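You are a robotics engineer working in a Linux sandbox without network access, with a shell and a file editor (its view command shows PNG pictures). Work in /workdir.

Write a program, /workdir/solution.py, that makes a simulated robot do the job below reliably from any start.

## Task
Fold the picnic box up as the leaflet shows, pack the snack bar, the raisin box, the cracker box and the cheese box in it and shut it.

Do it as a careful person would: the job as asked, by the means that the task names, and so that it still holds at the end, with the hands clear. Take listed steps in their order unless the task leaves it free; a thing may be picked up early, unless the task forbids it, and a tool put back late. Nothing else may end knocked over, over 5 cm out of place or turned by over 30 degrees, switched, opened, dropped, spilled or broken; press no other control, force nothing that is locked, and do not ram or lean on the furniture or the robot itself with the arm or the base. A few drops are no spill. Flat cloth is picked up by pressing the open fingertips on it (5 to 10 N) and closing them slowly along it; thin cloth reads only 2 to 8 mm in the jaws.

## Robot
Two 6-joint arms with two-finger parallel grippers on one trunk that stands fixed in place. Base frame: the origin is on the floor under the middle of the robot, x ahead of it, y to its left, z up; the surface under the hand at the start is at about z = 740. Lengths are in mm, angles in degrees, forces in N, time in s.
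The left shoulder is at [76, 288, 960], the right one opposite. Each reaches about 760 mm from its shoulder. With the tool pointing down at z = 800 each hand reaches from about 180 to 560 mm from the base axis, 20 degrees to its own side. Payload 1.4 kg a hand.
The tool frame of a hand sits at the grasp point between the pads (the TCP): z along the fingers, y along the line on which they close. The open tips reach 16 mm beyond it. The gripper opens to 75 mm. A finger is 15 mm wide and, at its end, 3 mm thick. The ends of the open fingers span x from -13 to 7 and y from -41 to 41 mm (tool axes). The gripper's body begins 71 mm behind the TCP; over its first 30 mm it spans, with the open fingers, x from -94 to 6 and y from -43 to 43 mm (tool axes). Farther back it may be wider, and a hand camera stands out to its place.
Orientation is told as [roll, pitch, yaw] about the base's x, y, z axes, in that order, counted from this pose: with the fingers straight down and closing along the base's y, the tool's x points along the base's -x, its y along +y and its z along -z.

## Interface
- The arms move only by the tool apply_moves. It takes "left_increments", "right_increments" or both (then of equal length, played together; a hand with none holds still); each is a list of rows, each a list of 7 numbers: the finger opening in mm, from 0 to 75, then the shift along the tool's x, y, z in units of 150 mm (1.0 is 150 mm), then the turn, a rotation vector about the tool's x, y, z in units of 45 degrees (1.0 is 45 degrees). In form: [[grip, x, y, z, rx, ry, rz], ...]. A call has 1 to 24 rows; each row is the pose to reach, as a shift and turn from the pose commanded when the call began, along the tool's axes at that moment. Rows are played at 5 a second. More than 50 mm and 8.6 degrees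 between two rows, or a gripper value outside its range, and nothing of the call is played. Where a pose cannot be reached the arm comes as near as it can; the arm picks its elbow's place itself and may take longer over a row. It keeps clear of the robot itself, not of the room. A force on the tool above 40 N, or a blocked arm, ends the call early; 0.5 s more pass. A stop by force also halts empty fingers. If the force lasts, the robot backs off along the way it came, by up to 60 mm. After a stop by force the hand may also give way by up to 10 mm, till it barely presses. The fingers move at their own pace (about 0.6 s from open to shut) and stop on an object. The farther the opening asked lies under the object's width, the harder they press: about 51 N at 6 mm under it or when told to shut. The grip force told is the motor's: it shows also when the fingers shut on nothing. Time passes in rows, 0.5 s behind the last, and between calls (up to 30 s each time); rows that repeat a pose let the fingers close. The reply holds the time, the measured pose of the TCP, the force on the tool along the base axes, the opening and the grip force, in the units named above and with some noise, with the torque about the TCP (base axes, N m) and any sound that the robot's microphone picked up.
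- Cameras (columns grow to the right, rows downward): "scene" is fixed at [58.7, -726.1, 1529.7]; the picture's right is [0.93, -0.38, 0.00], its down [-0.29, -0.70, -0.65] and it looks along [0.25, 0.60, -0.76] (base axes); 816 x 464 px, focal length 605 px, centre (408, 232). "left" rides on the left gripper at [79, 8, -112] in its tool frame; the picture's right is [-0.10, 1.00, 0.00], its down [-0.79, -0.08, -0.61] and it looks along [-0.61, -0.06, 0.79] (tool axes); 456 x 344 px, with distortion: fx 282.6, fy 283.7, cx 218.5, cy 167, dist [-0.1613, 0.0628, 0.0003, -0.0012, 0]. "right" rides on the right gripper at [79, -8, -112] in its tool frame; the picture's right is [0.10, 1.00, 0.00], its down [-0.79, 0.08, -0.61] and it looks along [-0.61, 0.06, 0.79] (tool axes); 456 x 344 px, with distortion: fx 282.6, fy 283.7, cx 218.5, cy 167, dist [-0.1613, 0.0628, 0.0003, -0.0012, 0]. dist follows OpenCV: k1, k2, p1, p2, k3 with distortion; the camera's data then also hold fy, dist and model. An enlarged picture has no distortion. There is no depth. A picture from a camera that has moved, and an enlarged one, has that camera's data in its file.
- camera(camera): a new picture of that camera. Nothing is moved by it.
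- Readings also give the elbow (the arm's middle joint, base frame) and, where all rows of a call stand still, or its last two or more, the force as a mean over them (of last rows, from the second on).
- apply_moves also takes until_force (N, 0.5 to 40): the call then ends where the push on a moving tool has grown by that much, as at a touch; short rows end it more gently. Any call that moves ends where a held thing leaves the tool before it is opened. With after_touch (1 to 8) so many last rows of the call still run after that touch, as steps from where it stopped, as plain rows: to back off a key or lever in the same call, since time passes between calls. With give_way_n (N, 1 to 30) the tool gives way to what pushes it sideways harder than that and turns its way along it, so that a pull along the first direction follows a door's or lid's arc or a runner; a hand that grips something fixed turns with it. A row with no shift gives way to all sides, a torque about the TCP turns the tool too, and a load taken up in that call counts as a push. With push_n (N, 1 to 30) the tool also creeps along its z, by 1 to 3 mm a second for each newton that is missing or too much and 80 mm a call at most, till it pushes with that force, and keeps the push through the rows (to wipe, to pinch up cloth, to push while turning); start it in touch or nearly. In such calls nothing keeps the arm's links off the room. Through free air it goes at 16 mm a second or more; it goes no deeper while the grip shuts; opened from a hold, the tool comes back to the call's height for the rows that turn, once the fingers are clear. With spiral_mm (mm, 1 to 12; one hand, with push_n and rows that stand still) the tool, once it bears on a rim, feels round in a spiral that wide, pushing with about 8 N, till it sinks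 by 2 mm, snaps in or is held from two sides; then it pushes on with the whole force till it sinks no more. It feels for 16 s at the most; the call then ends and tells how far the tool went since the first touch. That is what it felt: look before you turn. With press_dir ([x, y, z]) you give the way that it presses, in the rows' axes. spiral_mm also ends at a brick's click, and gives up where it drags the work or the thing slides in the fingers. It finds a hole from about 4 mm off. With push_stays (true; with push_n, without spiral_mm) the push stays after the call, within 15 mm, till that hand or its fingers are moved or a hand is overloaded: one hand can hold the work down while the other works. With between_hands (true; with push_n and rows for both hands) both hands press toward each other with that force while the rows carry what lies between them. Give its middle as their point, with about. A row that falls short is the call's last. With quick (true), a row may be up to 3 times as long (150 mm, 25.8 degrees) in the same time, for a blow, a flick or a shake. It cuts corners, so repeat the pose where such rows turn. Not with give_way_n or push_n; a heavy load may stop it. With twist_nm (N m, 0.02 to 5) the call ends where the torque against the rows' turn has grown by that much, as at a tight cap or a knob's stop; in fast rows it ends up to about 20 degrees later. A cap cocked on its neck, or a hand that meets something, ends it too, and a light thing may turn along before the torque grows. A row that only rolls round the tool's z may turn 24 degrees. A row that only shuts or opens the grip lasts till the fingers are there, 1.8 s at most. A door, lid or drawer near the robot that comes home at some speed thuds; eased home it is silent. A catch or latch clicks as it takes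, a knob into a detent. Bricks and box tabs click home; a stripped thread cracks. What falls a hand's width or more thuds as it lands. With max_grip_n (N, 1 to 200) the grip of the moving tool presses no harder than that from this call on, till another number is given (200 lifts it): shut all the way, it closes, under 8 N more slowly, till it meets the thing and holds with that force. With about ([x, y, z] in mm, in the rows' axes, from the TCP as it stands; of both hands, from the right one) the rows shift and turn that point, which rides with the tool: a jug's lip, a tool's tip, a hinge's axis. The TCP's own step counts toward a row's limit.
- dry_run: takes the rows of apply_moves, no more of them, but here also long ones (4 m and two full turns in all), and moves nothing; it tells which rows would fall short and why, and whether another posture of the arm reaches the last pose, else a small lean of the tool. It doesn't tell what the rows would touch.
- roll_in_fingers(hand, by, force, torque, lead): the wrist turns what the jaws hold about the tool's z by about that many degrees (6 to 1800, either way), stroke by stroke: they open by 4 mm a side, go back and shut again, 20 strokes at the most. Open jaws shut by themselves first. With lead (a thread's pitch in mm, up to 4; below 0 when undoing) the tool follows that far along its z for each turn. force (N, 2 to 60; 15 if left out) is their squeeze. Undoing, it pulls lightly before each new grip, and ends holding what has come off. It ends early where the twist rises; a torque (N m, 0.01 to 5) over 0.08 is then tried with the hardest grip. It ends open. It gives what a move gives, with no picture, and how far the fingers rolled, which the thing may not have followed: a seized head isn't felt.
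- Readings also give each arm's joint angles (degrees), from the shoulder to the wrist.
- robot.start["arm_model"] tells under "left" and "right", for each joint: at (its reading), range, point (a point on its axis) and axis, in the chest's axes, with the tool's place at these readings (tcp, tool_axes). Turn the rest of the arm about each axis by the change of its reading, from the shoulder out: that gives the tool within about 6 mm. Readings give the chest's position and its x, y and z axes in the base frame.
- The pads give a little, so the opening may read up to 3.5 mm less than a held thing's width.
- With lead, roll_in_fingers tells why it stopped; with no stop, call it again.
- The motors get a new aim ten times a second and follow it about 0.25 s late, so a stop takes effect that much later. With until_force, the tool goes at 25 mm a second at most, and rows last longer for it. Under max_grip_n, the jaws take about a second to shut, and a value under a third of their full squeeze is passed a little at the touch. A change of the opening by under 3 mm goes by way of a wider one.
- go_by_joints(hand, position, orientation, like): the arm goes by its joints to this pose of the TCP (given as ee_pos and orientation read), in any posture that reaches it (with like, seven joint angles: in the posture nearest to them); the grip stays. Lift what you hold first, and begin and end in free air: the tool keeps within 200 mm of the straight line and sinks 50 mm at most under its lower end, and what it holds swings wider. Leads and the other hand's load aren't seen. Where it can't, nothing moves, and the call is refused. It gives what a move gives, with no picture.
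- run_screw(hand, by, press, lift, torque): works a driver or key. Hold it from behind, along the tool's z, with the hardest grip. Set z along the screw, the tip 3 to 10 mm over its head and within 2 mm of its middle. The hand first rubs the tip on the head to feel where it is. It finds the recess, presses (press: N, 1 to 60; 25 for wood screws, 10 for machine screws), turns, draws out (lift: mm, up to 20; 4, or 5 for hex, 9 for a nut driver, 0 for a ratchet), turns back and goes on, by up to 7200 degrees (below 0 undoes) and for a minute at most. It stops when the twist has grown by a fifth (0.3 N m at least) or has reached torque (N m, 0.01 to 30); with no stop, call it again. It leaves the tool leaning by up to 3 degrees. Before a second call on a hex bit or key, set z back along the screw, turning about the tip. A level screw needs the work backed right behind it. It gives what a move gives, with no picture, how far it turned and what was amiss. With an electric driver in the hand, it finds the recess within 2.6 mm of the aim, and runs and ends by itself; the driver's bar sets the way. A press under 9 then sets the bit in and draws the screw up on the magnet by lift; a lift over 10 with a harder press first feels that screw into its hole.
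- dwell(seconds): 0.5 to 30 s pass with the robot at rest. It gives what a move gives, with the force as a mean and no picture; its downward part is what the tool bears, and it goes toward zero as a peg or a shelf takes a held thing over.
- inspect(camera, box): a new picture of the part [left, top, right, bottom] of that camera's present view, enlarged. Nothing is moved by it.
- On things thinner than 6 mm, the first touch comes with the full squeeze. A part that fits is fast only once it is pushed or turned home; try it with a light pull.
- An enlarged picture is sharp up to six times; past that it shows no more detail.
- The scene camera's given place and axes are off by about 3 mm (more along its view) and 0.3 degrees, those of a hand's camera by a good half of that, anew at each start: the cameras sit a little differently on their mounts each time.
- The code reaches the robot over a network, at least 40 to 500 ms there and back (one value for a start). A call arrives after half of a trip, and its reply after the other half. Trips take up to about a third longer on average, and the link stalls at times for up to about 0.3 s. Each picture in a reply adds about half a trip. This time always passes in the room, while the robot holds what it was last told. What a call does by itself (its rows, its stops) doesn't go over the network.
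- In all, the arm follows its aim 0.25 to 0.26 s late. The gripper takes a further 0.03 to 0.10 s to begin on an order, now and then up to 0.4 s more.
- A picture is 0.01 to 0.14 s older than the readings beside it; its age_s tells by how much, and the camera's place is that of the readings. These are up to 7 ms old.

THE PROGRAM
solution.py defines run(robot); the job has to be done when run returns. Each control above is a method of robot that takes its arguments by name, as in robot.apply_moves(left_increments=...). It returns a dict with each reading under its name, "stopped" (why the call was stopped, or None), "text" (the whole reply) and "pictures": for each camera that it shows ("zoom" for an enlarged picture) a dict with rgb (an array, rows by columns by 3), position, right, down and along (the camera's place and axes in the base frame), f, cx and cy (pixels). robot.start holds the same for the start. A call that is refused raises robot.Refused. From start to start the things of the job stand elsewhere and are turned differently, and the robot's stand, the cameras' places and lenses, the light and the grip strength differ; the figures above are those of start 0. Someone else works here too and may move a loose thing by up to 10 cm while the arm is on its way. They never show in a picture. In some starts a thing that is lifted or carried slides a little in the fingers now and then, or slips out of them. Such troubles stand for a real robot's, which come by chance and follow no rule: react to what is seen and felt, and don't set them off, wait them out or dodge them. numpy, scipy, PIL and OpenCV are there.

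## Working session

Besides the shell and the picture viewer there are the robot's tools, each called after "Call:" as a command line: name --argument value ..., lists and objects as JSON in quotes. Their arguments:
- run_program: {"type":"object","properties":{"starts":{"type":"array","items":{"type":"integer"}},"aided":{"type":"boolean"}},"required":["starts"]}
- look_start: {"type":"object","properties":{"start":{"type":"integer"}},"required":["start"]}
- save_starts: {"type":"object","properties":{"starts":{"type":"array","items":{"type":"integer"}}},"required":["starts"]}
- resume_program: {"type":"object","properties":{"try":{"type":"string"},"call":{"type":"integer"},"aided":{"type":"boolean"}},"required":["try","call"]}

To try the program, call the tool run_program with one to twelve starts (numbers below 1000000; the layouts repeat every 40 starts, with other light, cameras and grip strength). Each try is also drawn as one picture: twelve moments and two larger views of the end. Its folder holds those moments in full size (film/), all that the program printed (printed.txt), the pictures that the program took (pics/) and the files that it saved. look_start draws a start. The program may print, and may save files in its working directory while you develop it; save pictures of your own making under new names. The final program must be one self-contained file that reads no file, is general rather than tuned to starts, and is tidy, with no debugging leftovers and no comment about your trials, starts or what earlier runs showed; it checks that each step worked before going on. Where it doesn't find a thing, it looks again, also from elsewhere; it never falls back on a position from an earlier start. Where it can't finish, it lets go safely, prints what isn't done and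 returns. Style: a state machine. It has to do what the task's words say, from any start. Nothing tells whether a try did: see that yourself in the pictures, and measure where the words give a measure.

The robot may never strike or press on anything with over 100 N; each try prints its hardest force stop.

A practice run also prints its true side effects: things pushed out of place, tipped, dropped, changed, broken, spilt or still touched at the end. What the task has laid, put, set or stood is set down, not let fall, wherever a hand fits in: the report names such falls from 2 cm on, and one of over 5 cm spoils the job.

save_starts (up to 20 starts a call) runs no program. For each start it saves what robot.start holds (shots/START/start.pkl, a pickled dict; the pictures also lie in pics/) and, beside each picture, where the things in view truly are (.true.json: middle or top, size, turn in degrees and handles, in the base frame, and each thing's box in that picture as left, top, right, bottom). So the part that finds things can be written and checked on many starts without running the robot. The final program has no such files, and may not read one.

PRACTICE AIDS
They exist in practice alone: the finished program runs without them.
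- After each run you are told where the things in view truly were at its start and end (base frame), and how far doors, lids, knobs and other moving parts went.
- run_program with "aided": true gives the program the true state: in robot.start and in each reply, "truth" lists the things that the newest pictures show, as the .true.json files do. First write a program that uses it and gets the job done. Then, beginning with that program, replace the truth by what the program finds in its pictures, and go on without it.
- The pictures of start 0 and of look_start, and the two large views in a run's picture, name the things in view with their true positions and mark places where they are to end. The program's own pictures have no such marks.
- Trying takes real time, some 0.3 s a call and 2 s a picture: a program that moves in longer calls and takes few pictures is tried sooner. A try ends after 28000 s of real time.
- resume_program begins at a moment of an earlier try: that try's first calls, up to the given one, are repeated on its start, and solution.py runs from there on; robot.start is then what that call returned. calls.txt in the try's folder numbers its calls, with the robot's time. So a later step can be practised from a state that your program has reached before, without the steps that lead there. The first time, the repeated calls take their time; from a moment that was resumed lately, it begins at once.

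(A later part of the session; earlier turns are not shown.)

```bash
cd /workdir; ls; wc -l src/*.py
```

```text
mk.py
pics
runs
shots
solution.py
src
start0
tmp
    89 src/base.py
    91 src/dev.py
    26 src/e1.py
    29 src/exp.py
    52 src/exp0.py
    50 src/geo.py
   140 src/hand.py
   776 src/job.py
   110 src/model.py
   174 src/rig.py
   138 src/snack.py
   223 src/view.py
  1898 total
```

```bash
cd /workdir; cat src/base.py src/model.py
```

```text
import re
from collections import namedtuple

import cv2
import numpy as np
from scipy.spatial.transform import Rotation as Rot

DOWN = np.diag([-1.0, 1.0, -1.0])
HANDS = ("left", "right")
EX, EY, EZ = np.eye(3)
Pose = namedtuple("Pose", "p R grip push", defaults=[np.zeros(3)])


class Trouble(Exception):
    """A step did not work out."""


def vec(*a):
    return np.array(a, float)


def cos(deg):
    return np.cos(np.radians(deg))


def sin(deg):
    return np.sin(np.radians(deg))


def unit(v):
    return np.asarray(v, float) / np.linalg.norm(v)


def rot(axis, deg):
    return cv2.Rodrigues(unit(axis) * np.radians(deg))[0]


def expm(w):
    return cv2.Rodrigues(np.asarray(w, float))[0]


def logm(R):
    return cv2.Rodrigues(R)[0].ravel()


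def axes(z, x):
    """Tool axes with the fingers along z and the camera's side as near to x as can be."""
    z = unit(z)
    x = unit(x - z * (z @ np.asarray(x, float)))
    return np.column_stack([x, np.cross(z, x), z])


class Arm:
    """Kinematics of one arm, in the base frame."""

    def __init__(self, start, hand):
        m = start["arm_model"][hand]
        C, c = np.array(start["chest axes"]).T, np.array(start["chest position"])
        use = [0, 1, 3, 4, 5, 6]
        self.q0 = np.array(m["at"])[use]
        self.lo, self.hi = (np.array(m["range"])[use] + (2, -2)).T
        self.point = np.array(m["point"])[use] @ C.T + c
        self.axis = np.array([unit(a) for a in np.array(m["axis"])[use] @ C.T])
        self.tcp = C @ m["tcp"] + c
        self.tool = Rot.from_matrix(C @ np.array(m["tool_axes"]).T).as_matrix()

    def chain(self, q):
        R, t, points, dirs = np.eye(3), np.zeros(3), [], []
        for p, a, d in zip(self.point, self.axis, np.radians(q - self.q0)):
            points.append(R @ p + t)
            dirs.append(R @ a)
            R = R @ expm(a * d)
            t = points[-1] - R @ p
        return R @ self.tcp + t, R @ self.tool, np.array(points), np.array(dirs)

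    def solve(self, p, R, q=None):
        """Joint angles for a pose, and by how much they miss it (mm and degrees); at a joint's end the turn gives way."""
        q = self.q0.copy() if q is None else q.copy()
        for _ in range(40):
            p1, R1, points, dirs = self.chain(q)
            e = np.r_[p - p1, 40 * cv2.Rodrigues(R @ R1.T)[0].ravel()]
            J = np.vstack([np.cross(dirs, p1 - points).T, 40 * dirs.T])
            d = np.linalg.solve(J.T @ J + 10 * np.eye(6), J.T @ e)
            J[:, ((q <= self.lo) & (d < 0)) | ((q >= self.hi) & (d > 0))] = 0
            d = np.degrees(np.linalg.solve(J.T @ J + 10 * np.eye(6), J.T @ e))
            if np.abs(d).max() < 0.01:
                break
            q = np.clip(q + d * min(1, 20 / np.abs(d).max()), self.lo, self.hi)
        return q, np.linalg.norm(e[:3]) + np.degrees(np.linalg.norm(e[3:]) / 40)


TABLE = 740.0
BOARD = 3.0


def blank():
    """The panels of the flat blank: name -> (parent, hinge point, outward direction, outline).

    The box frame has u from the front wall to the lid and v to the left, from the middle of the floor."""
    def both_ways(half):
        return half + [(u, -v) for u, v in half[::-1]]

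    ear = [(70, 105), (127.2, 105), (124.6, 142), (111.4, 167.2), (70, 167.2)]
    wing = [(132, 96.5), (253.3, 96.5), (234, 151), (187, 151), (164, 138), (145, 123), (134.6, 108)]
    panels = {
        "floor": (None, (0, 0), (1, 0), both_ways([(-66.5, 108.2), (66.5, 108.2)])),
        "front": ("floor", (-66.5, 0), (-1, 0), both_ways([(-129, 105), (-66.5, 105)])),
        "back": ("floor", (66.5, 0), (1, 0), both_ways([(66.5, 105), (129.5, 105)])),
        "lid": ("back", (129.5, 0), (1, 0), both_ways([(129.5, 96.5), (259, 96.5)])),
        "tuck": ("lid", (259, 0), (1, 0), both_ways([(259, 92.5), (297, 92.5), (307, 88), (314, 80), (316.4, 72)])),
    }
    for side, s in (("left", 1), ("right", -1)):
        for name, parent, v0, outline in (
            ("front ear", "front", 105, [(-u, v) for u, v in ear]),
            ("back ear", "back", 105, ear),
            ("wing", "lid", 96.5, wing),
            ("outer", "floor", 108.2, [(-68, 108.2), (68, 108.2), (68, 171.3), (-68, 171.3)]),
            ("top", side + " outer", 171.3, [(-63.5, 171.3), (63.5, 171.3), (63.5, 178.2), (-63.5, 178.2)]),
            ("inner", side + " top", 178.2, [(-63.4, 178.2), (63.4, 178.2), (60.7, 239), (-60.7, 239)]),
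        ):
            panels[side + " " + name] = (parent, (0, s * v0), (0, s), [(u, s * v) for u, v in outline])
    out = {}
    for name, (parent, hinge, way, outline) in panels.items():
        outline = np.array(outline, float)
        if cv2.contourArea(outline.astype(np.float32), oriented=True) < 0:
            outline = outline[::-1]
        out[name] = (parent, vec(*hinge, BOARD / 2), vec(*way, 0), outline)
    return out


PANELS = blank()
NAMES = list(PANELS)


def within(outline, uv, margin=0.0):
    """Which of these points lie in a convex outline, grown by the margin."""
    side = np.roll(outline, -1, 0) - outline
    normal = np.c_[side[:, 1], -side[:, 0]] / np.linalg.norm(side, axis=1)[:, None]
    return (uv @ normal.T - (outline * normal).sum(1) <= margin).all(1)


def outline_points():
    """Points along the panels' edges: panel number, place, outward normal, and whether the edge is a crease."""
    rows = []
    for i, name in enumerate(NAMES):
        outline = PANELS[name][3]
        for a, b in zip(outline, np.roll(outline, -1, 0)):
            n = max(1, round(np.linalg.norm(b - a) / 6))
            along = unit(b - a)
            rows += [(i, *(a + (b - a) * (k + 0.5) / n), along[1], -along[0]) for k in range(n)]
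    rows = np.array(rows)
    u, v = np.abs(rows[:, 1:3]).T
    notch = (rows[:, 1] < -128) & (v < 13)
    tabs = (v > 238) & (u > 19) & (u < 51)
    rows = list(rows[~notch & ~tabs])
    rows += [(NAMES.index("front"), -129 + 10 * np.cos(a), 10 * np.sin(a), -np.cos(a), -np.sin(a)) for a in (-1, -0.5, 0, 0.5, 1)]
    rows = np.array(rows)
    crease = np.any([within(p[3], rows[:, 1:3] + 0.5 * rows[:, 3:5]) for p in PANELS.values()], 0)
    return rows[:, 0].astype(int), rows[:, 1:3], rows[:, 3:5], crease


EDGE_PANEL, EDGE_AT, EDGE_NORMAL, EDGE_CREASE = outline_points()


class Box:
    """Where the box stands and how far each crease is folded, in degrees."""

    def __init__(self, x, y, yaw, folds=None):
        self.x, self.y, self.yaw = x, y, yaw
        self.folds = dict(folds or {})

    def copy(self):
        return Box(self.x, self.y, self.yaw, self.folds)

    def way(self, u, v, z):
        return rot(EZ, self.yaw) @ vec(u, v, z)

    def at(self, u, v, z):
        return vec(self.x, self.y, TABLE) + self.way(u, v, z)

    def local(self, p):
        return (p - vec(self.x, self.y, TABLE)) @ rot(EZ, self.yaw)

    def folded(self, folds):
        return Box(self.x, self.y, self.yaw, {**self.folds, **folds})

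    def on(self, name, u, v, z=BOARD / 2):
        """Where this point of the flat blank now is on its panel, and the panel's axes."""
        R, t = (part[NAMES.index(name)] for part in self.frames())
        return R @ vec(u, v, z) + t, R

    def frames(self):
        """For each panel the turn and shift that take its flat points to the base frame."""
        out = {None: (rot(EZ, self.yaw), vec(self.x, self.y, TABLE))}
        for name, (parent, hinge, way, _) in PANELS.items():
            R, t = out[parent]
            fold = expm(vec(way[1], -way[0], 0) * np.radians(self.folds.get(name, 0.0)))
            out[name] = (R @ fold, t + R @ (hinge - fold @ hinge))
        return np.array([out[n][0] for n in NAMES]), np.array([out[n][1] for n in NAMES])
```

```bash
cd /workdir; cat src/geo.py src/view.py src/hand.py
```

```text
def hand_points(hand, grip):
    """Balls (x, y, z, radius) that cover a gripper, in its tool frame."""
    out = [(-43, 0, z, 31) for z in (-110, -135, -160)]
    out += [(79, 8 if hand == "left" else -8, -112, 20), (45, 0, -115, 8), (15, 0, -118, 8), (-80, 0, -100, 18)]
    out += [(x, y, -80, 11) for x in (-84, -55, -28, -3) for y in (-35, 0, 35)]
    for s in (-1, 1):
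        for x, y, z, r in ((-1, 1, 13, 3), (0, 2, 2, 4), (-13, 2, 2, 4), (-2, 5, -15, 6), (-29, 5, -15, 6), (-4, 9, -35, 9),
                           (-25, 9, -35, 9), (-45, 9, -35, 9), (-7, 14, -58, 12), (-35, 14, -58, 12), (-62, 14, -58, 12), (-88, 14, -62, 11)):
            out.append((x, s * (y + grip / 2), z, r))
    return np.array(out, float)


def arm_balls(arm, q, hand, grip, load):
    """Balls (x, y, z, radius) that cover a whole arm at these joint angles, and the load in its fingers."""
    p, R, P, D = arm.chain(q)
    shoulder, elbow, wrist = P[1], P[2], P[3]
    along = unit(wrist - elbow)
    knee = elbow + 14 * along + 58 * np.cross(along, D[2])
    out = [np.r_[shoulder + (elbow - shoulder) * t, 36] for t in (0.2, 0.4, 0.6, 0.8)]
    out += [np.r_[elbow, 50], np.r_[knee, 45], np.r_[wrist, 44]]
    out += [np.r_[knee + (wrist - knee) * t, 35] for t in (0.2, 0.4, 0.6, 0.8)]
    centre = p + R @ vec(-43, 0, -167)
    out += [np.r_[P[4] + unit(P[4] - centre) * d, 35] for d in (0, 25)] + [np.r_[(wrist + P[4]) / 2, 36]]
    h = np.vstack([hand_points(hand, grip), load])
    return np.vstack([out, np.column_stack([h[:, :3] @ R.T + p, h[:, 3]])])


def gap(a, b):
    return (np.linalg.norm(a[:, None, :3] - b[None, :, :3], axis=2) - a[:, None, 3] - b[None, :, 3]).min()


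def stand_gap(balls):
    """Distance of these balls from the robot's own platform and mast."""
    d = np.maximum(np.abs(balls[:, :3] - vec(35, 0, 835)) - vec(120, 445, 27), 0)
    mast = np.hypot(balls[:, 0] + 40, balls[:, 1]) - 45
    return (np.minimum(np.linalg.norm(d, axis=1), mast) - balls[:, 3]).min()


def card_gaps(balls, box):
    """Distance of these balls from each panel."""
    out = []
    for R, t, name in zip(*box.frames(), NAMES):
        outline, c = PANELS[name][3], (balls[:, :3] - t) @ R
        side = np.roll(outline, -1, 0) - outline
        normal = np.c_[side[:, 1], -side[:, 0]] / np.linalg.norm(side, axis=1)[:, None]
        beside = np.maximum((c[:, :2] @ normal.T - (outline * normal).sum(1)).max(1), 0)
        out.append((np.hypot(beside, np.maximum(np.abs(c[:, 2] - BOARD / 2) - BOARD / 2, 0)) - balls[:, 3]).min())
    return np.array(out)


def chroma(rgb):
    r, g, b = cv2.GaussianBlur(rgb.astype(np.float32), (0, 0), 0.7).transpose(2, 0, 1)
    return np.log((r + 6) / (b + 6)), np.log((g + 6) / (r + 6)), (r + g + b) / 3, (r + g) / 2 - b


def colour_cast(rgb):
    """How far a camera's picture of the blue table is off its plain colour; None if it shows too little of it."""
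    warm, green, light, _ = chroma(rgb)
    blue = (green - warm > 0.14) & (light > 40)
    if blue.mean() < 0.05:
        return None
    return np.median(warm[blue]) + 0.25, np.median(green[blue]) - 0.15


class View:
    """One picture with its camera; R takes the base frame to the camera's axes."""

    def __init__(self, picture, cast=None):
        self.rgb = picture["rgb"]
        self.R = Rot.from_matrix([picture["right"], picture["down"], picture["along"]]).as_matrix()
        self.p = np.array(picture["position"], float)
        self.f = vec(picture["f"], picture.get("fy", picture["f"]))
        self.centre = vec(picture["cx"], picture["cy"]) - 0.5
        self.dist = np.array(picture.get("dist", np.zeros(5)), float)
        self.size = vec(*self.rgb.shape[1::-1])
        cast = cast or colour_cast(self.rgb) or (0, 0)
        warm, green, self.light, self.yellow = chroma(self.rgb)
        self.warm, self.green = warm - cast[0], green - cast[1]
        self.card = ((self.warm > 0.65) & (self.green > -0.45) & (self.green < -0.08)).astype(np.float32)
        self.table = ((self.green - self.warm > 0.2) & (self.warm > -0.6) & (self.green < 0.32)).astype(np.float32)

    def project(self, points, R=None, p=None):
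        """Pixels of these points, and which of them lie in the picture."""
        c = (points - (self.p if p is None else p)) @ (self.R if R is None else R).T
        xy = c[:, :2] / np.maximum(c[:, 2:], 1.0)
        r2 = (xy * xy).sum(1, keepdims=True)
        k1, k2, p1, p2, _ = self.dist
        near = np.minimum(r2, 2.0)
        swirl = 2 * xy[:, :1] * xy[:, 1:] * vec(p1, p2) + (near + 2 * xy * xy) * vec(p2, p1)
        px = (xy * (1 + k1 * near + k2 * near * near) + swirl) * self.f + self.centre
        return px, (c[:, 2] > 20) & (r2[:, 0] < 2) & (px > 2).all(1) & (px < self.size - 3).all(1)

    def rays(self, px):
        K = np.array([[self.f[0], 0, self.centre[0]], [0, self.f[1], self.centre[1]], [0, 0, 1]])
        xy = cv2.undistortPoints(np.asarray(px, float).reshape(-1, 1, 2), K, self.dist).reshape(-1, 2)
        return np.c_[xy, np.ones(len(xy))] @ self.R

    def on_level(self, px, z):
        d = self.rays(px)
        return self.p + d * ((z - self.p[2]) / d[:, 2:])


def sample(image, px):
    px = px.astype(np.float32)
    if px.ndim == 2:
        return image[tuple(np.clip(np.round(px[:, ::-1]).astype(int), 0, np.array(image.shape[:2]) - 1).T)]
    return cv2.remap(image, px[..., 0], px[..., 1], cv2.INTER_LINEAR, borderMode=cv2.BORDER_REPLICATE)


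def depth_to_card(origin, points, Rs, ts, skip=None):
    """For the ray to each point, the share of its length at which it first meets a panel."""
    first = np.full(len(points), np.inf)
    for i, name in enumerate(NAMES):
        o, d = (origin - ts[i]) @ Rs[i], (points - origin) @ Rs[i]
        k = (BOARD / 2 - o[2]) / np.where(np.abs(d[:, 2]) < 1e-6, 1e-6, d[:, 2])
        hit = (k > 0) & within(PANELS[name][3], o[:2] + k[:, None] * d[:, :2], 0.5)
        if skip is not None:
            hit &= skip != i
        first = np.where(hit, np.minimum(first, k), first)
    return first


def find_edges(view, box, reach, R=None, p=None):
    """Look for the box's outline within reach (mm) of where it is expected: panels, flat points, pixels, normals."""
    eye = view.p if p is None else p
    Rs, ts = box.frames()
    Rp, tp = Rs[EDGE_PANEL], ts[EDGE_PANEL]
    above = np.einsum("ij,ij->i", eye - tp, Rp[:, :, 2]) - BOARD / 2
    flat = np.c_[EDGE_AT + EDGE_CREASE[:, None] * EDGE_NORMAL, np.where(above > 0, BOARD, 0.0)]
    points = np.einsum("nij,nj->ni", Rp, flat) + tp
    out = np.einsum("nij,nj->ni", Rp[:, :, :2], EDGE_NORMAL)
    px, seen = view.project(points, R, p)
    far = np.linalg.norm(points - eye, axis=1)
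    along = view.project(points + np.cross(Rp[:, :, 2], out), R, p)[0] - px
    normal = np.c_[along[:, 1], -along[:, 0]] / (np.linalg.norm(along, axis=1)[:, None] + 1e-9)
    across = ((view.project(points + out, R, p)[0] - px) * normal).sum(1)
    normal *= np.sign(across)[:, None]
    scale = view.f[0] / far
    seen &= np.abs(across) > 0.2 * scale
    seen &= depth_to_card(eye, points, Rs, ts, EDGE_PANEL) > 1 - 4 / far
    seen &= np.isinf(depth_to_card(eye, points + 6 * out, Rs, ts))
    i = np.flatnonzero(seen)
    if len(i) == 0:
        return i, flat[i], px[i], normal[i], scale[i]
    span = np.clip(reach * scale[i], 2.5, 60)[:, None]
    steps = np.arange(-int(span.max()) - 2, int(span.max()) + 3, 1.0)
    line = px[i, None] + normal[i, None] * steps[:, None]
    drop = sample(view.yellow, line - 0.7 * normal[i, None]) - sample(view.yellow, line + 0.7 * normal[i, None])
    beyond = line + normal[i, None] * (3 + 2.2 * scale[i, None, None])
    good = (sample(view.card, line - 2.5 * normal[i, None]) > 0.5) & (sample(view.table, beyond) > 0.5)
    score = np.where(good & (np.abs(steps) <= span), drop * np.exp(-0.5 * (steps / span) ** 2), 0)
    k = np.clip(score.argmax(1), 1, len(steps) - 2)
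    a, b, c = (drop[np.arange(len(i)), k + j] for j in (-1, 0, 1))
    shift = steps[k] + np.clip(0.5 * (a - c) / np.minimum(a - 2 * b + c, -1e-3), -1, 1)
    found = score.max(1) > 7
    i, shift = i[found], shift[found]
    return EDGE_PANEL[i], flat[i], px[i] + normal[i] * shift[:, None], normal[i], scale[i]


def edge_errors(view, edges, frames, R=None, p=None):
    """How far the outline lies from the edges found, in units of what is to be expected."""
    panel, flat, px, normal, scale = edges
    points = np.einsum("nij,nj->ni", frames[0][panel], flat) + frames[1][panel]
    return ((view.project(points, R, p)[0] - px) * normal).sum(1) / np.hypot(0.5, 0.5 * scale)


def settle(errors, x, spread, soft=1.5, rounds=3):
    """Robust least squares of errors(x), with x held to zero by its spread; also gives the weight of the result."""
    for _ in range(rounds):
        e = errors(x)
        J = np.column_stack([(errors(x + d) - e) / 1e-3 for d in np.eye(len(x)) * 1e-3])
        w = 1 / (1 + (e / soft) ** 2)
        weight = J.T @ (J * w[:, None]) + np.diag(1 / spread ** 2)
        x = x - np.linalg.solve(weight, J.T @ (w * e) + x / spread ** 2)
    return x, weight


def box_mask(view, box):
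    """The pixels that the box covers."""
    mask = np.zeros(view.card.shape, np.uint8)
    for R, t, name in zip(*box.frames(), NAMES):
        corners = PANELS[name][3]
        rim = np.linspace(corners, np.roll(corners, -1, 0), 3, endpoint=False).transpose(1, 0, 2).reshape(-1, 2)
        px = view.project(np.c_[rim, np.full(len(rim), BOARD / 2)] @ R.T + t)[0]
        cv2.fillPoly(mask, [np.round(np.clip(px, -2000, 3000)).astype(np.int32)], 1)
    return mask


def agreement(view, box):
    """Card minus table inside the box's outline, counted in pixels."""
    inside = box_mask(view, box) > 0
    return view.card[inside].sum() - view.table[inside].sum()


def misfit(views, box):
    """The share of the box's picture that shows table, or that is missing from the card around it."""
    wrong, right = 0, 1
    for view in views:
        mask, blur = box_mask(view, box), np.ones((7, 7), np.uint8)
        around = cv2.dilate(mask, blur, iterations=5) - cv2.dilate(mask, blur, iterations=2)
        wrong += (view.table * cv2.erode(mask, blur)).sum() + (view.card * around).sum()
        right += (view.card * mask).sum()
    return wrong / right


def search_box(views, box, reach, turn):
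    """The pose within this reach and turn of the given one that best fits the pictures, roughly, and how well."""
    Rs, ts = Box(0, 0, 0, box.folds).frames()
    inner = np.einsum("nij,nj->ni", Rs[EDGE_PANEL, :, :2], EDGE_AT - 9 * EDGE_NORMAL) + ts[EDGE_PANEL]
    outer = np.einsum("nij,nj->ni", Rs[EDGE_PANEL, :, :2], EDGE_AT + 9 * EDGE_NORMAL) + ts[EDGE_PANEL]
    best, step = box.copy(), max(reach / 14, 4.0)
    while True:
        shifts = np.arange(-reach, reach + 0.1, step)
        shifts = np.array([(x, y, 0) for x in shifts for y in shifts]) + vec(best.x, best.y, 0)
        clear = [np.isinf(depth_to_card(v.p, outer @ rot(EZ, best.yaw).T + vec(best.x, best.y, 0), *best.frames())) for v in views]
        found = []
        for yaw in best.yaw + np.linspace(-turn, turn, 2 * int(np.ceil(turn * 3 / step)) + 1):
            score = np.zeros(len(shifts))
            for view, free in zip(views, clear):
                for points, sign in ((inner[free][::3], 1), (inner[~free][::12], 1), (outer[free][::3], -1)):
                    px, seen = view.project((points @ rot(EZ, yaw).T + shifts[:, None]).reshape(-1, 3))
                    score += sign * (seen * sample(view.card - view.table, px)).reshape(len(shifts), -1).sum(1)
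            found.append((score.max(), *shifts[score.argmax(), :2], yaw))
        score, best.x, best.y, best.yaw = max(found)
        if step <= 4:
            return best, score
        reach, turn, step = 1.5 * step, step / 2, max(step / 3, 4.0)


def moved_camera(view, x):
    """The camera's axes and place after a shift and a turn (degrees) about a point before it."""
    turn = expm(np.radians(x[3:]))
    pivot = view.p + 150 * view.R[2]
    return view.R @ turn.T, pivot + x[:3] + turn @ (view.p - pivot)


def place_camera(view, box, spread):
    """Where a camera truly is, from the box's outline: its shift and turn, and the weight of that; None if it is not seen."""
    x, frames = np.zeros(6), box.frames()
    for reach in (36, 24, 12, 6, 3, 2):
        edges = find_edges(view, box, reach, *moved_camera(view, x))
        if len(edges[0]) < 35:
            return None
        x, weight = settle(lambda y: edge_errors(view, edges, frames, *moved_camera(view, y)), x, spread, max(1.5, reach / 2))
    if np.median(np.abs(edge_errors(view, edges, frames, *moved_camera(view, x)))) > 0.8:
        return None
    return x, weight


def fit_box(views, box, folds=(), reach=12.0, slack=15.0):
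    """Fit the box's pose and these folds to its edges; gives the box, what is uncertain of each, and the edges that agree."""
    spread = np.r_[slack, slack, slack / 3, np.full(len(folds), 12.0), np.tile([0.3, 0.3, 1.0, 0.3, 0.3, 0.3], len(views))]
    n = 3 + len(folds)

    def posed(x):
        new = Box(box.x + x[0], box.y + x[1], box.yaw + x[2], box.folds)
        new.folds.update({name: box.folds.get(name, 0.0) + d for name, d in zip(folds, x[3:])})
        return new, [moved_camera(v, y) for v, y in zip(views, x[n:].reshape(-1, 6))]

    def errors(x):
        new, cameras = posed(x)
        frames = new.frames()
        return np.concatenate([edge_errors(v, e, frames, *c) for v, e, c in zip(views, edges, cameras)])

    x = np.zeros(len(spread))
    for r in (reach, reach * 0.6, reach * 0.3, 2):
        new, cameras = posed(x)
        edges = [find_edges(v, new, max(r, 2), *c) for v, c in zip(views, cameras)]
        x, weight = settle(errors, x, spread, max(1.5, r / 2))
    doubt = np.sqrt(np.diag(np.linalg.inv(weight)))
    return posed(x)[0], dict(zip(("x", "y", "yaw", *folds), doubt)), int((np.abs(errors(x)) < 2).sum())


def read_pose(reading, name):
    turn = Rot.from_euler("xyz", reading[name + "_orientation"], degrees=True).as_matrix()
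    return np.array(reading[name + "_ee_pos"], float), turn @ DOWN


def find_tip(view, px):
    """The apex of a dark fingertip near this pixel, or None."""
    x, y = np.round(px).astype(int)
    patch = cv2.resize(view.light[y - 16:y + 20, x - 18:x + 18], None, fx=4, fy=4)
    finger, ground = np.percentile(patch[100:], 10), np.percentile(patch[:60], 25)
    if ground < 1.5 * finger + 5:
        return None
    labels = cv2.connectedComponents((patch < (finger + ground) / 2).astype(np.uint8))[1]
    mask = labels == np.bincount(labels[-1], minlength=2)[1:].argmax() + 1
    top = np.argmax(mask.sum(1) >= 12)
    if not 4 <= top < 100 or mask[top + 12].sum() > 48:
        return None
    return vec(x - 18, y - 16) + (vec(np.nonzero(mask[top:top + 10])[1].mean(), top) - 1.5) / 4


class Hand:
    """One arm with its gripper and camera, and what is known of the errors of its readings.

    The errors are: offsets of the six joints, a shift of the base, the sag of three joints, and the camera's seat."""

    SPREAD = vec(0.7, 0.7, 0.7, 3, 3, 3, 15, 5, 4, 0.4, 0.5, 0.5, 1.5, 1.5, 1.5, 0.25, 0.25, 0.25)
    STIFFNESS = vec(220, 280, 180, 25, 17, 7)

    def __init__(self, start, name):
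        self.name, self.side = name, 1 if name == "left" else -1
        self.arm = Arm(start, name)
        self.errors = np.zeros(len(self.SPREAD))
        self.aim = read_pose(start, name)
        self.q = self.arm.solve(*self.aim)[0]
        self.grip, self.goal, self.load = start[name + "_opening"], None, np.zeros((0, 4))
        view = View(start["pictures"][name])
        self.eye, self.eye_axes = (view.p - self.aim[0]) @ self.aim[1], view.R @ self.aim[1]
        self.cast = colour_cast(view.rgb)

    def true_pose(self, p, R, q, errors=None):
        """Where the tool truly is when it reads p and R, at the joint angles q."""
        e = self.errors if errors is None else errors
        p0, R0, points, dirs = self.arm.chain(q)
        masses = np.array([(points[1] + points[2]) / 2, (points[2] + points[3]) / 2, points[4], p0 + R0 @ vec(-43, 0, -130)])
        share = vec(1.4, 1.0, 0.45, 0.9) * (np.arange(6)[:, None] < vec(2, 3, 4, 6))
        lever = share @ masses - share.sum(1)[:, None] * points
        torque = 0.0098 * (lever[:, 0] * dirs[:, 1] - lever[:, 1] * dirs[:, 0])
        dq = e[:6] + vec(0, 0, 0, 0.2, 0.15, 0.2) * np.tanh(torque / 0.05)
        dq[1:4] += (e[9:12] + vec(0.2, 1.2, 0.3)) * torque[1:4] / vec(8, 5, 1.5)
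        p1, R1 = self.arm.chain(q + dq)[:2]
        return p + p1 - p0 + e[6:9], R1 @ R0.T @ R

    def command(self, p, R, q):
        """The pose to ask for so that the tool truly comes to p and R, its joint angles, and by how much they miss."""
        pc, Rc = p, R
        for _ in range(3):
            q, miss = self.arm.solve(pc, Rc, q)
            pt, Rt = self.true_pose(pc, Rc, q)
            pc, Rc = pc + p - pt, R @ Rt.T @ Rc
        return pc, Rot.from_matrix(Rc).as_matrix(), q, miss

    def pose(self):
        """The true pose that the hand is told to keep."""
        return self.goal or Pose(*self.true_pose(*self.aim, self.q), self.grip)

    def increments(self, rows):
        """The robot's rows for these rows of (joint angles, opening), whose last becomes the hand's aim."""
        (p0, R0), self.goal, out = self.aim, None, []
        for self.q, self.grip in rows:
            self.aim = p, R = self.arm.chain(self.q)[:2]
            out.append(np.r_[np.clip(self.grip, 0, 75), (p - p0) @ R0 / 150, np.degrees(logm(R0.T @ R)) / 45].tolist())
        return out

    def strain(self, q, force):
        """By how much the joints must be told to go on for the fingertips to push with this force."""
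        p, R, points, dirs = self.arm.chain(q)
        return np.degrees(np.cross(dirs, p + 16 * R[:, 2] - points) @ force / 1000 / self.STIFFNESS)

    def balls(self, q=None, grip=None):
        q = self.q if q is None else q
        balls = arm_balls(self.arm, q + self.errors[:6], self.name, self.grip if grip is None else grip, self.load)
        return balls + np.r_[self.errors[6:9] - 3 * EZ, 0]

    def reading_of(self, view):
        R = view.R.T @ self.eye_axes
        p = view.p - R @ self.eye
        return p, R, self.arm.solve(p, R, self.q)[0]

    def tip_pixels(self, view, errors):
        """Where the tips of the open fingers are to be seen."""
        tips = np.array([(4.7, -39.85, 16), (4.7, 39.85, 16)])
        return view.project(tips, self.eye_axes @ expm(np.radians(errors[15:18])), self.eye + errors[12:15])[0]

    def tips_in(self, views):
        """Where the tips of the open fingers are seen, or None."""
        found = [[find_tip(view, px) for px in self.tip_pixels(view, 0 * self.errors)] for view in views]
        found = [pair for pair in found if all(px is not None for px in pair)]
        return np.median(found, 0) if len(found) > 1 else None

    def camera(self, reading, errors=None):
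        """The true axes and place of the hand's camera at this reading."""
        e = self.errors if errors is None else errors
        p, R = self.true_pose(*reading, e)
        return self.eye_axes @ expm(np.radians(e[15:18])) @ R.T, p + R @ (self.eye + e[12:15])


def calibrate(sightings, hands, box):
    """Find both arms' errors and the box's pose from where the cameras saw themselves to be.

    A sighting is (hand or None for the scene camera, reading, view, shift and turn, weight).
    Gives the box, the scene camera's shift and turn, and the worst disagreement left."""
    n = len(Hand.SPREAD)
    spread = np.r_[Hand.SPREAD, Hand.SPREAD, 4, 4, 4, 0.3, 0.3, 0.3, 30, 30, 10]
    jitter = np.diag(vec(0.6, 0.6, 0.6, 0.2, 0.2, 0.2) ** 2)
    views = [[s[2] for s in sightings if s[0] is hand] for hand in hands]
    tips = [hand.tips_in(seen) for hand, seen in zip(hands, views)]
    roots = [np.linalg.cholesky(np.linalg.inv(np.linalg.inv(s[4]) + jitter)).T for s in sightings]

    def errors(x):
        turn, centre, out = rot(EZ, x[-1]), box.at(0, 0, 0), []
        for (hand, reading, view, moved, _), root in zip(sightings, roots):
            if hand is None:
                R, p = view.R @ expm(np.radians(x[2 * n + 3:2 * n + 6])).T, view.p + x[2 * n:2 * n + 3]
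            else:
                R, p = hand.camera(reading, x[hands.index(hand) * n:][:n])
            R, p = R @ turn, centre + turn.T @ (p - centre - vec(x[-3], x[-2], 0))
            model = np.r_[p + 150 * R[2] - view.p - 150 * view.R[2], np.degrees(cv2.Rodrigues(R.T @ view.R)[0].ravel())]
            out.append(root @ (model - moved))
        for i, hand in enumerate(hands):
            if tips[i] is not None:
                out.append((hand.tip_pixels(views[i][0], x[i * n:][:n]) - tips[i]).ravel() / 0.7)
        return np.concatenate(out)

    x = settle(errors, np.zeros(len(spread)), spread, 50, 2)[0]
    x = settle(errors, x, spread, 3, 2)[0]
    for i, hand in enumerate(hands):
        hand.errors = x[i * n:][:n]
    return Box(box.x + x[-3], box.y + x[-2], box.yaw + x[-1]), x[2 * n:2 * n + 6], np.abs(errors(x)).max()
```

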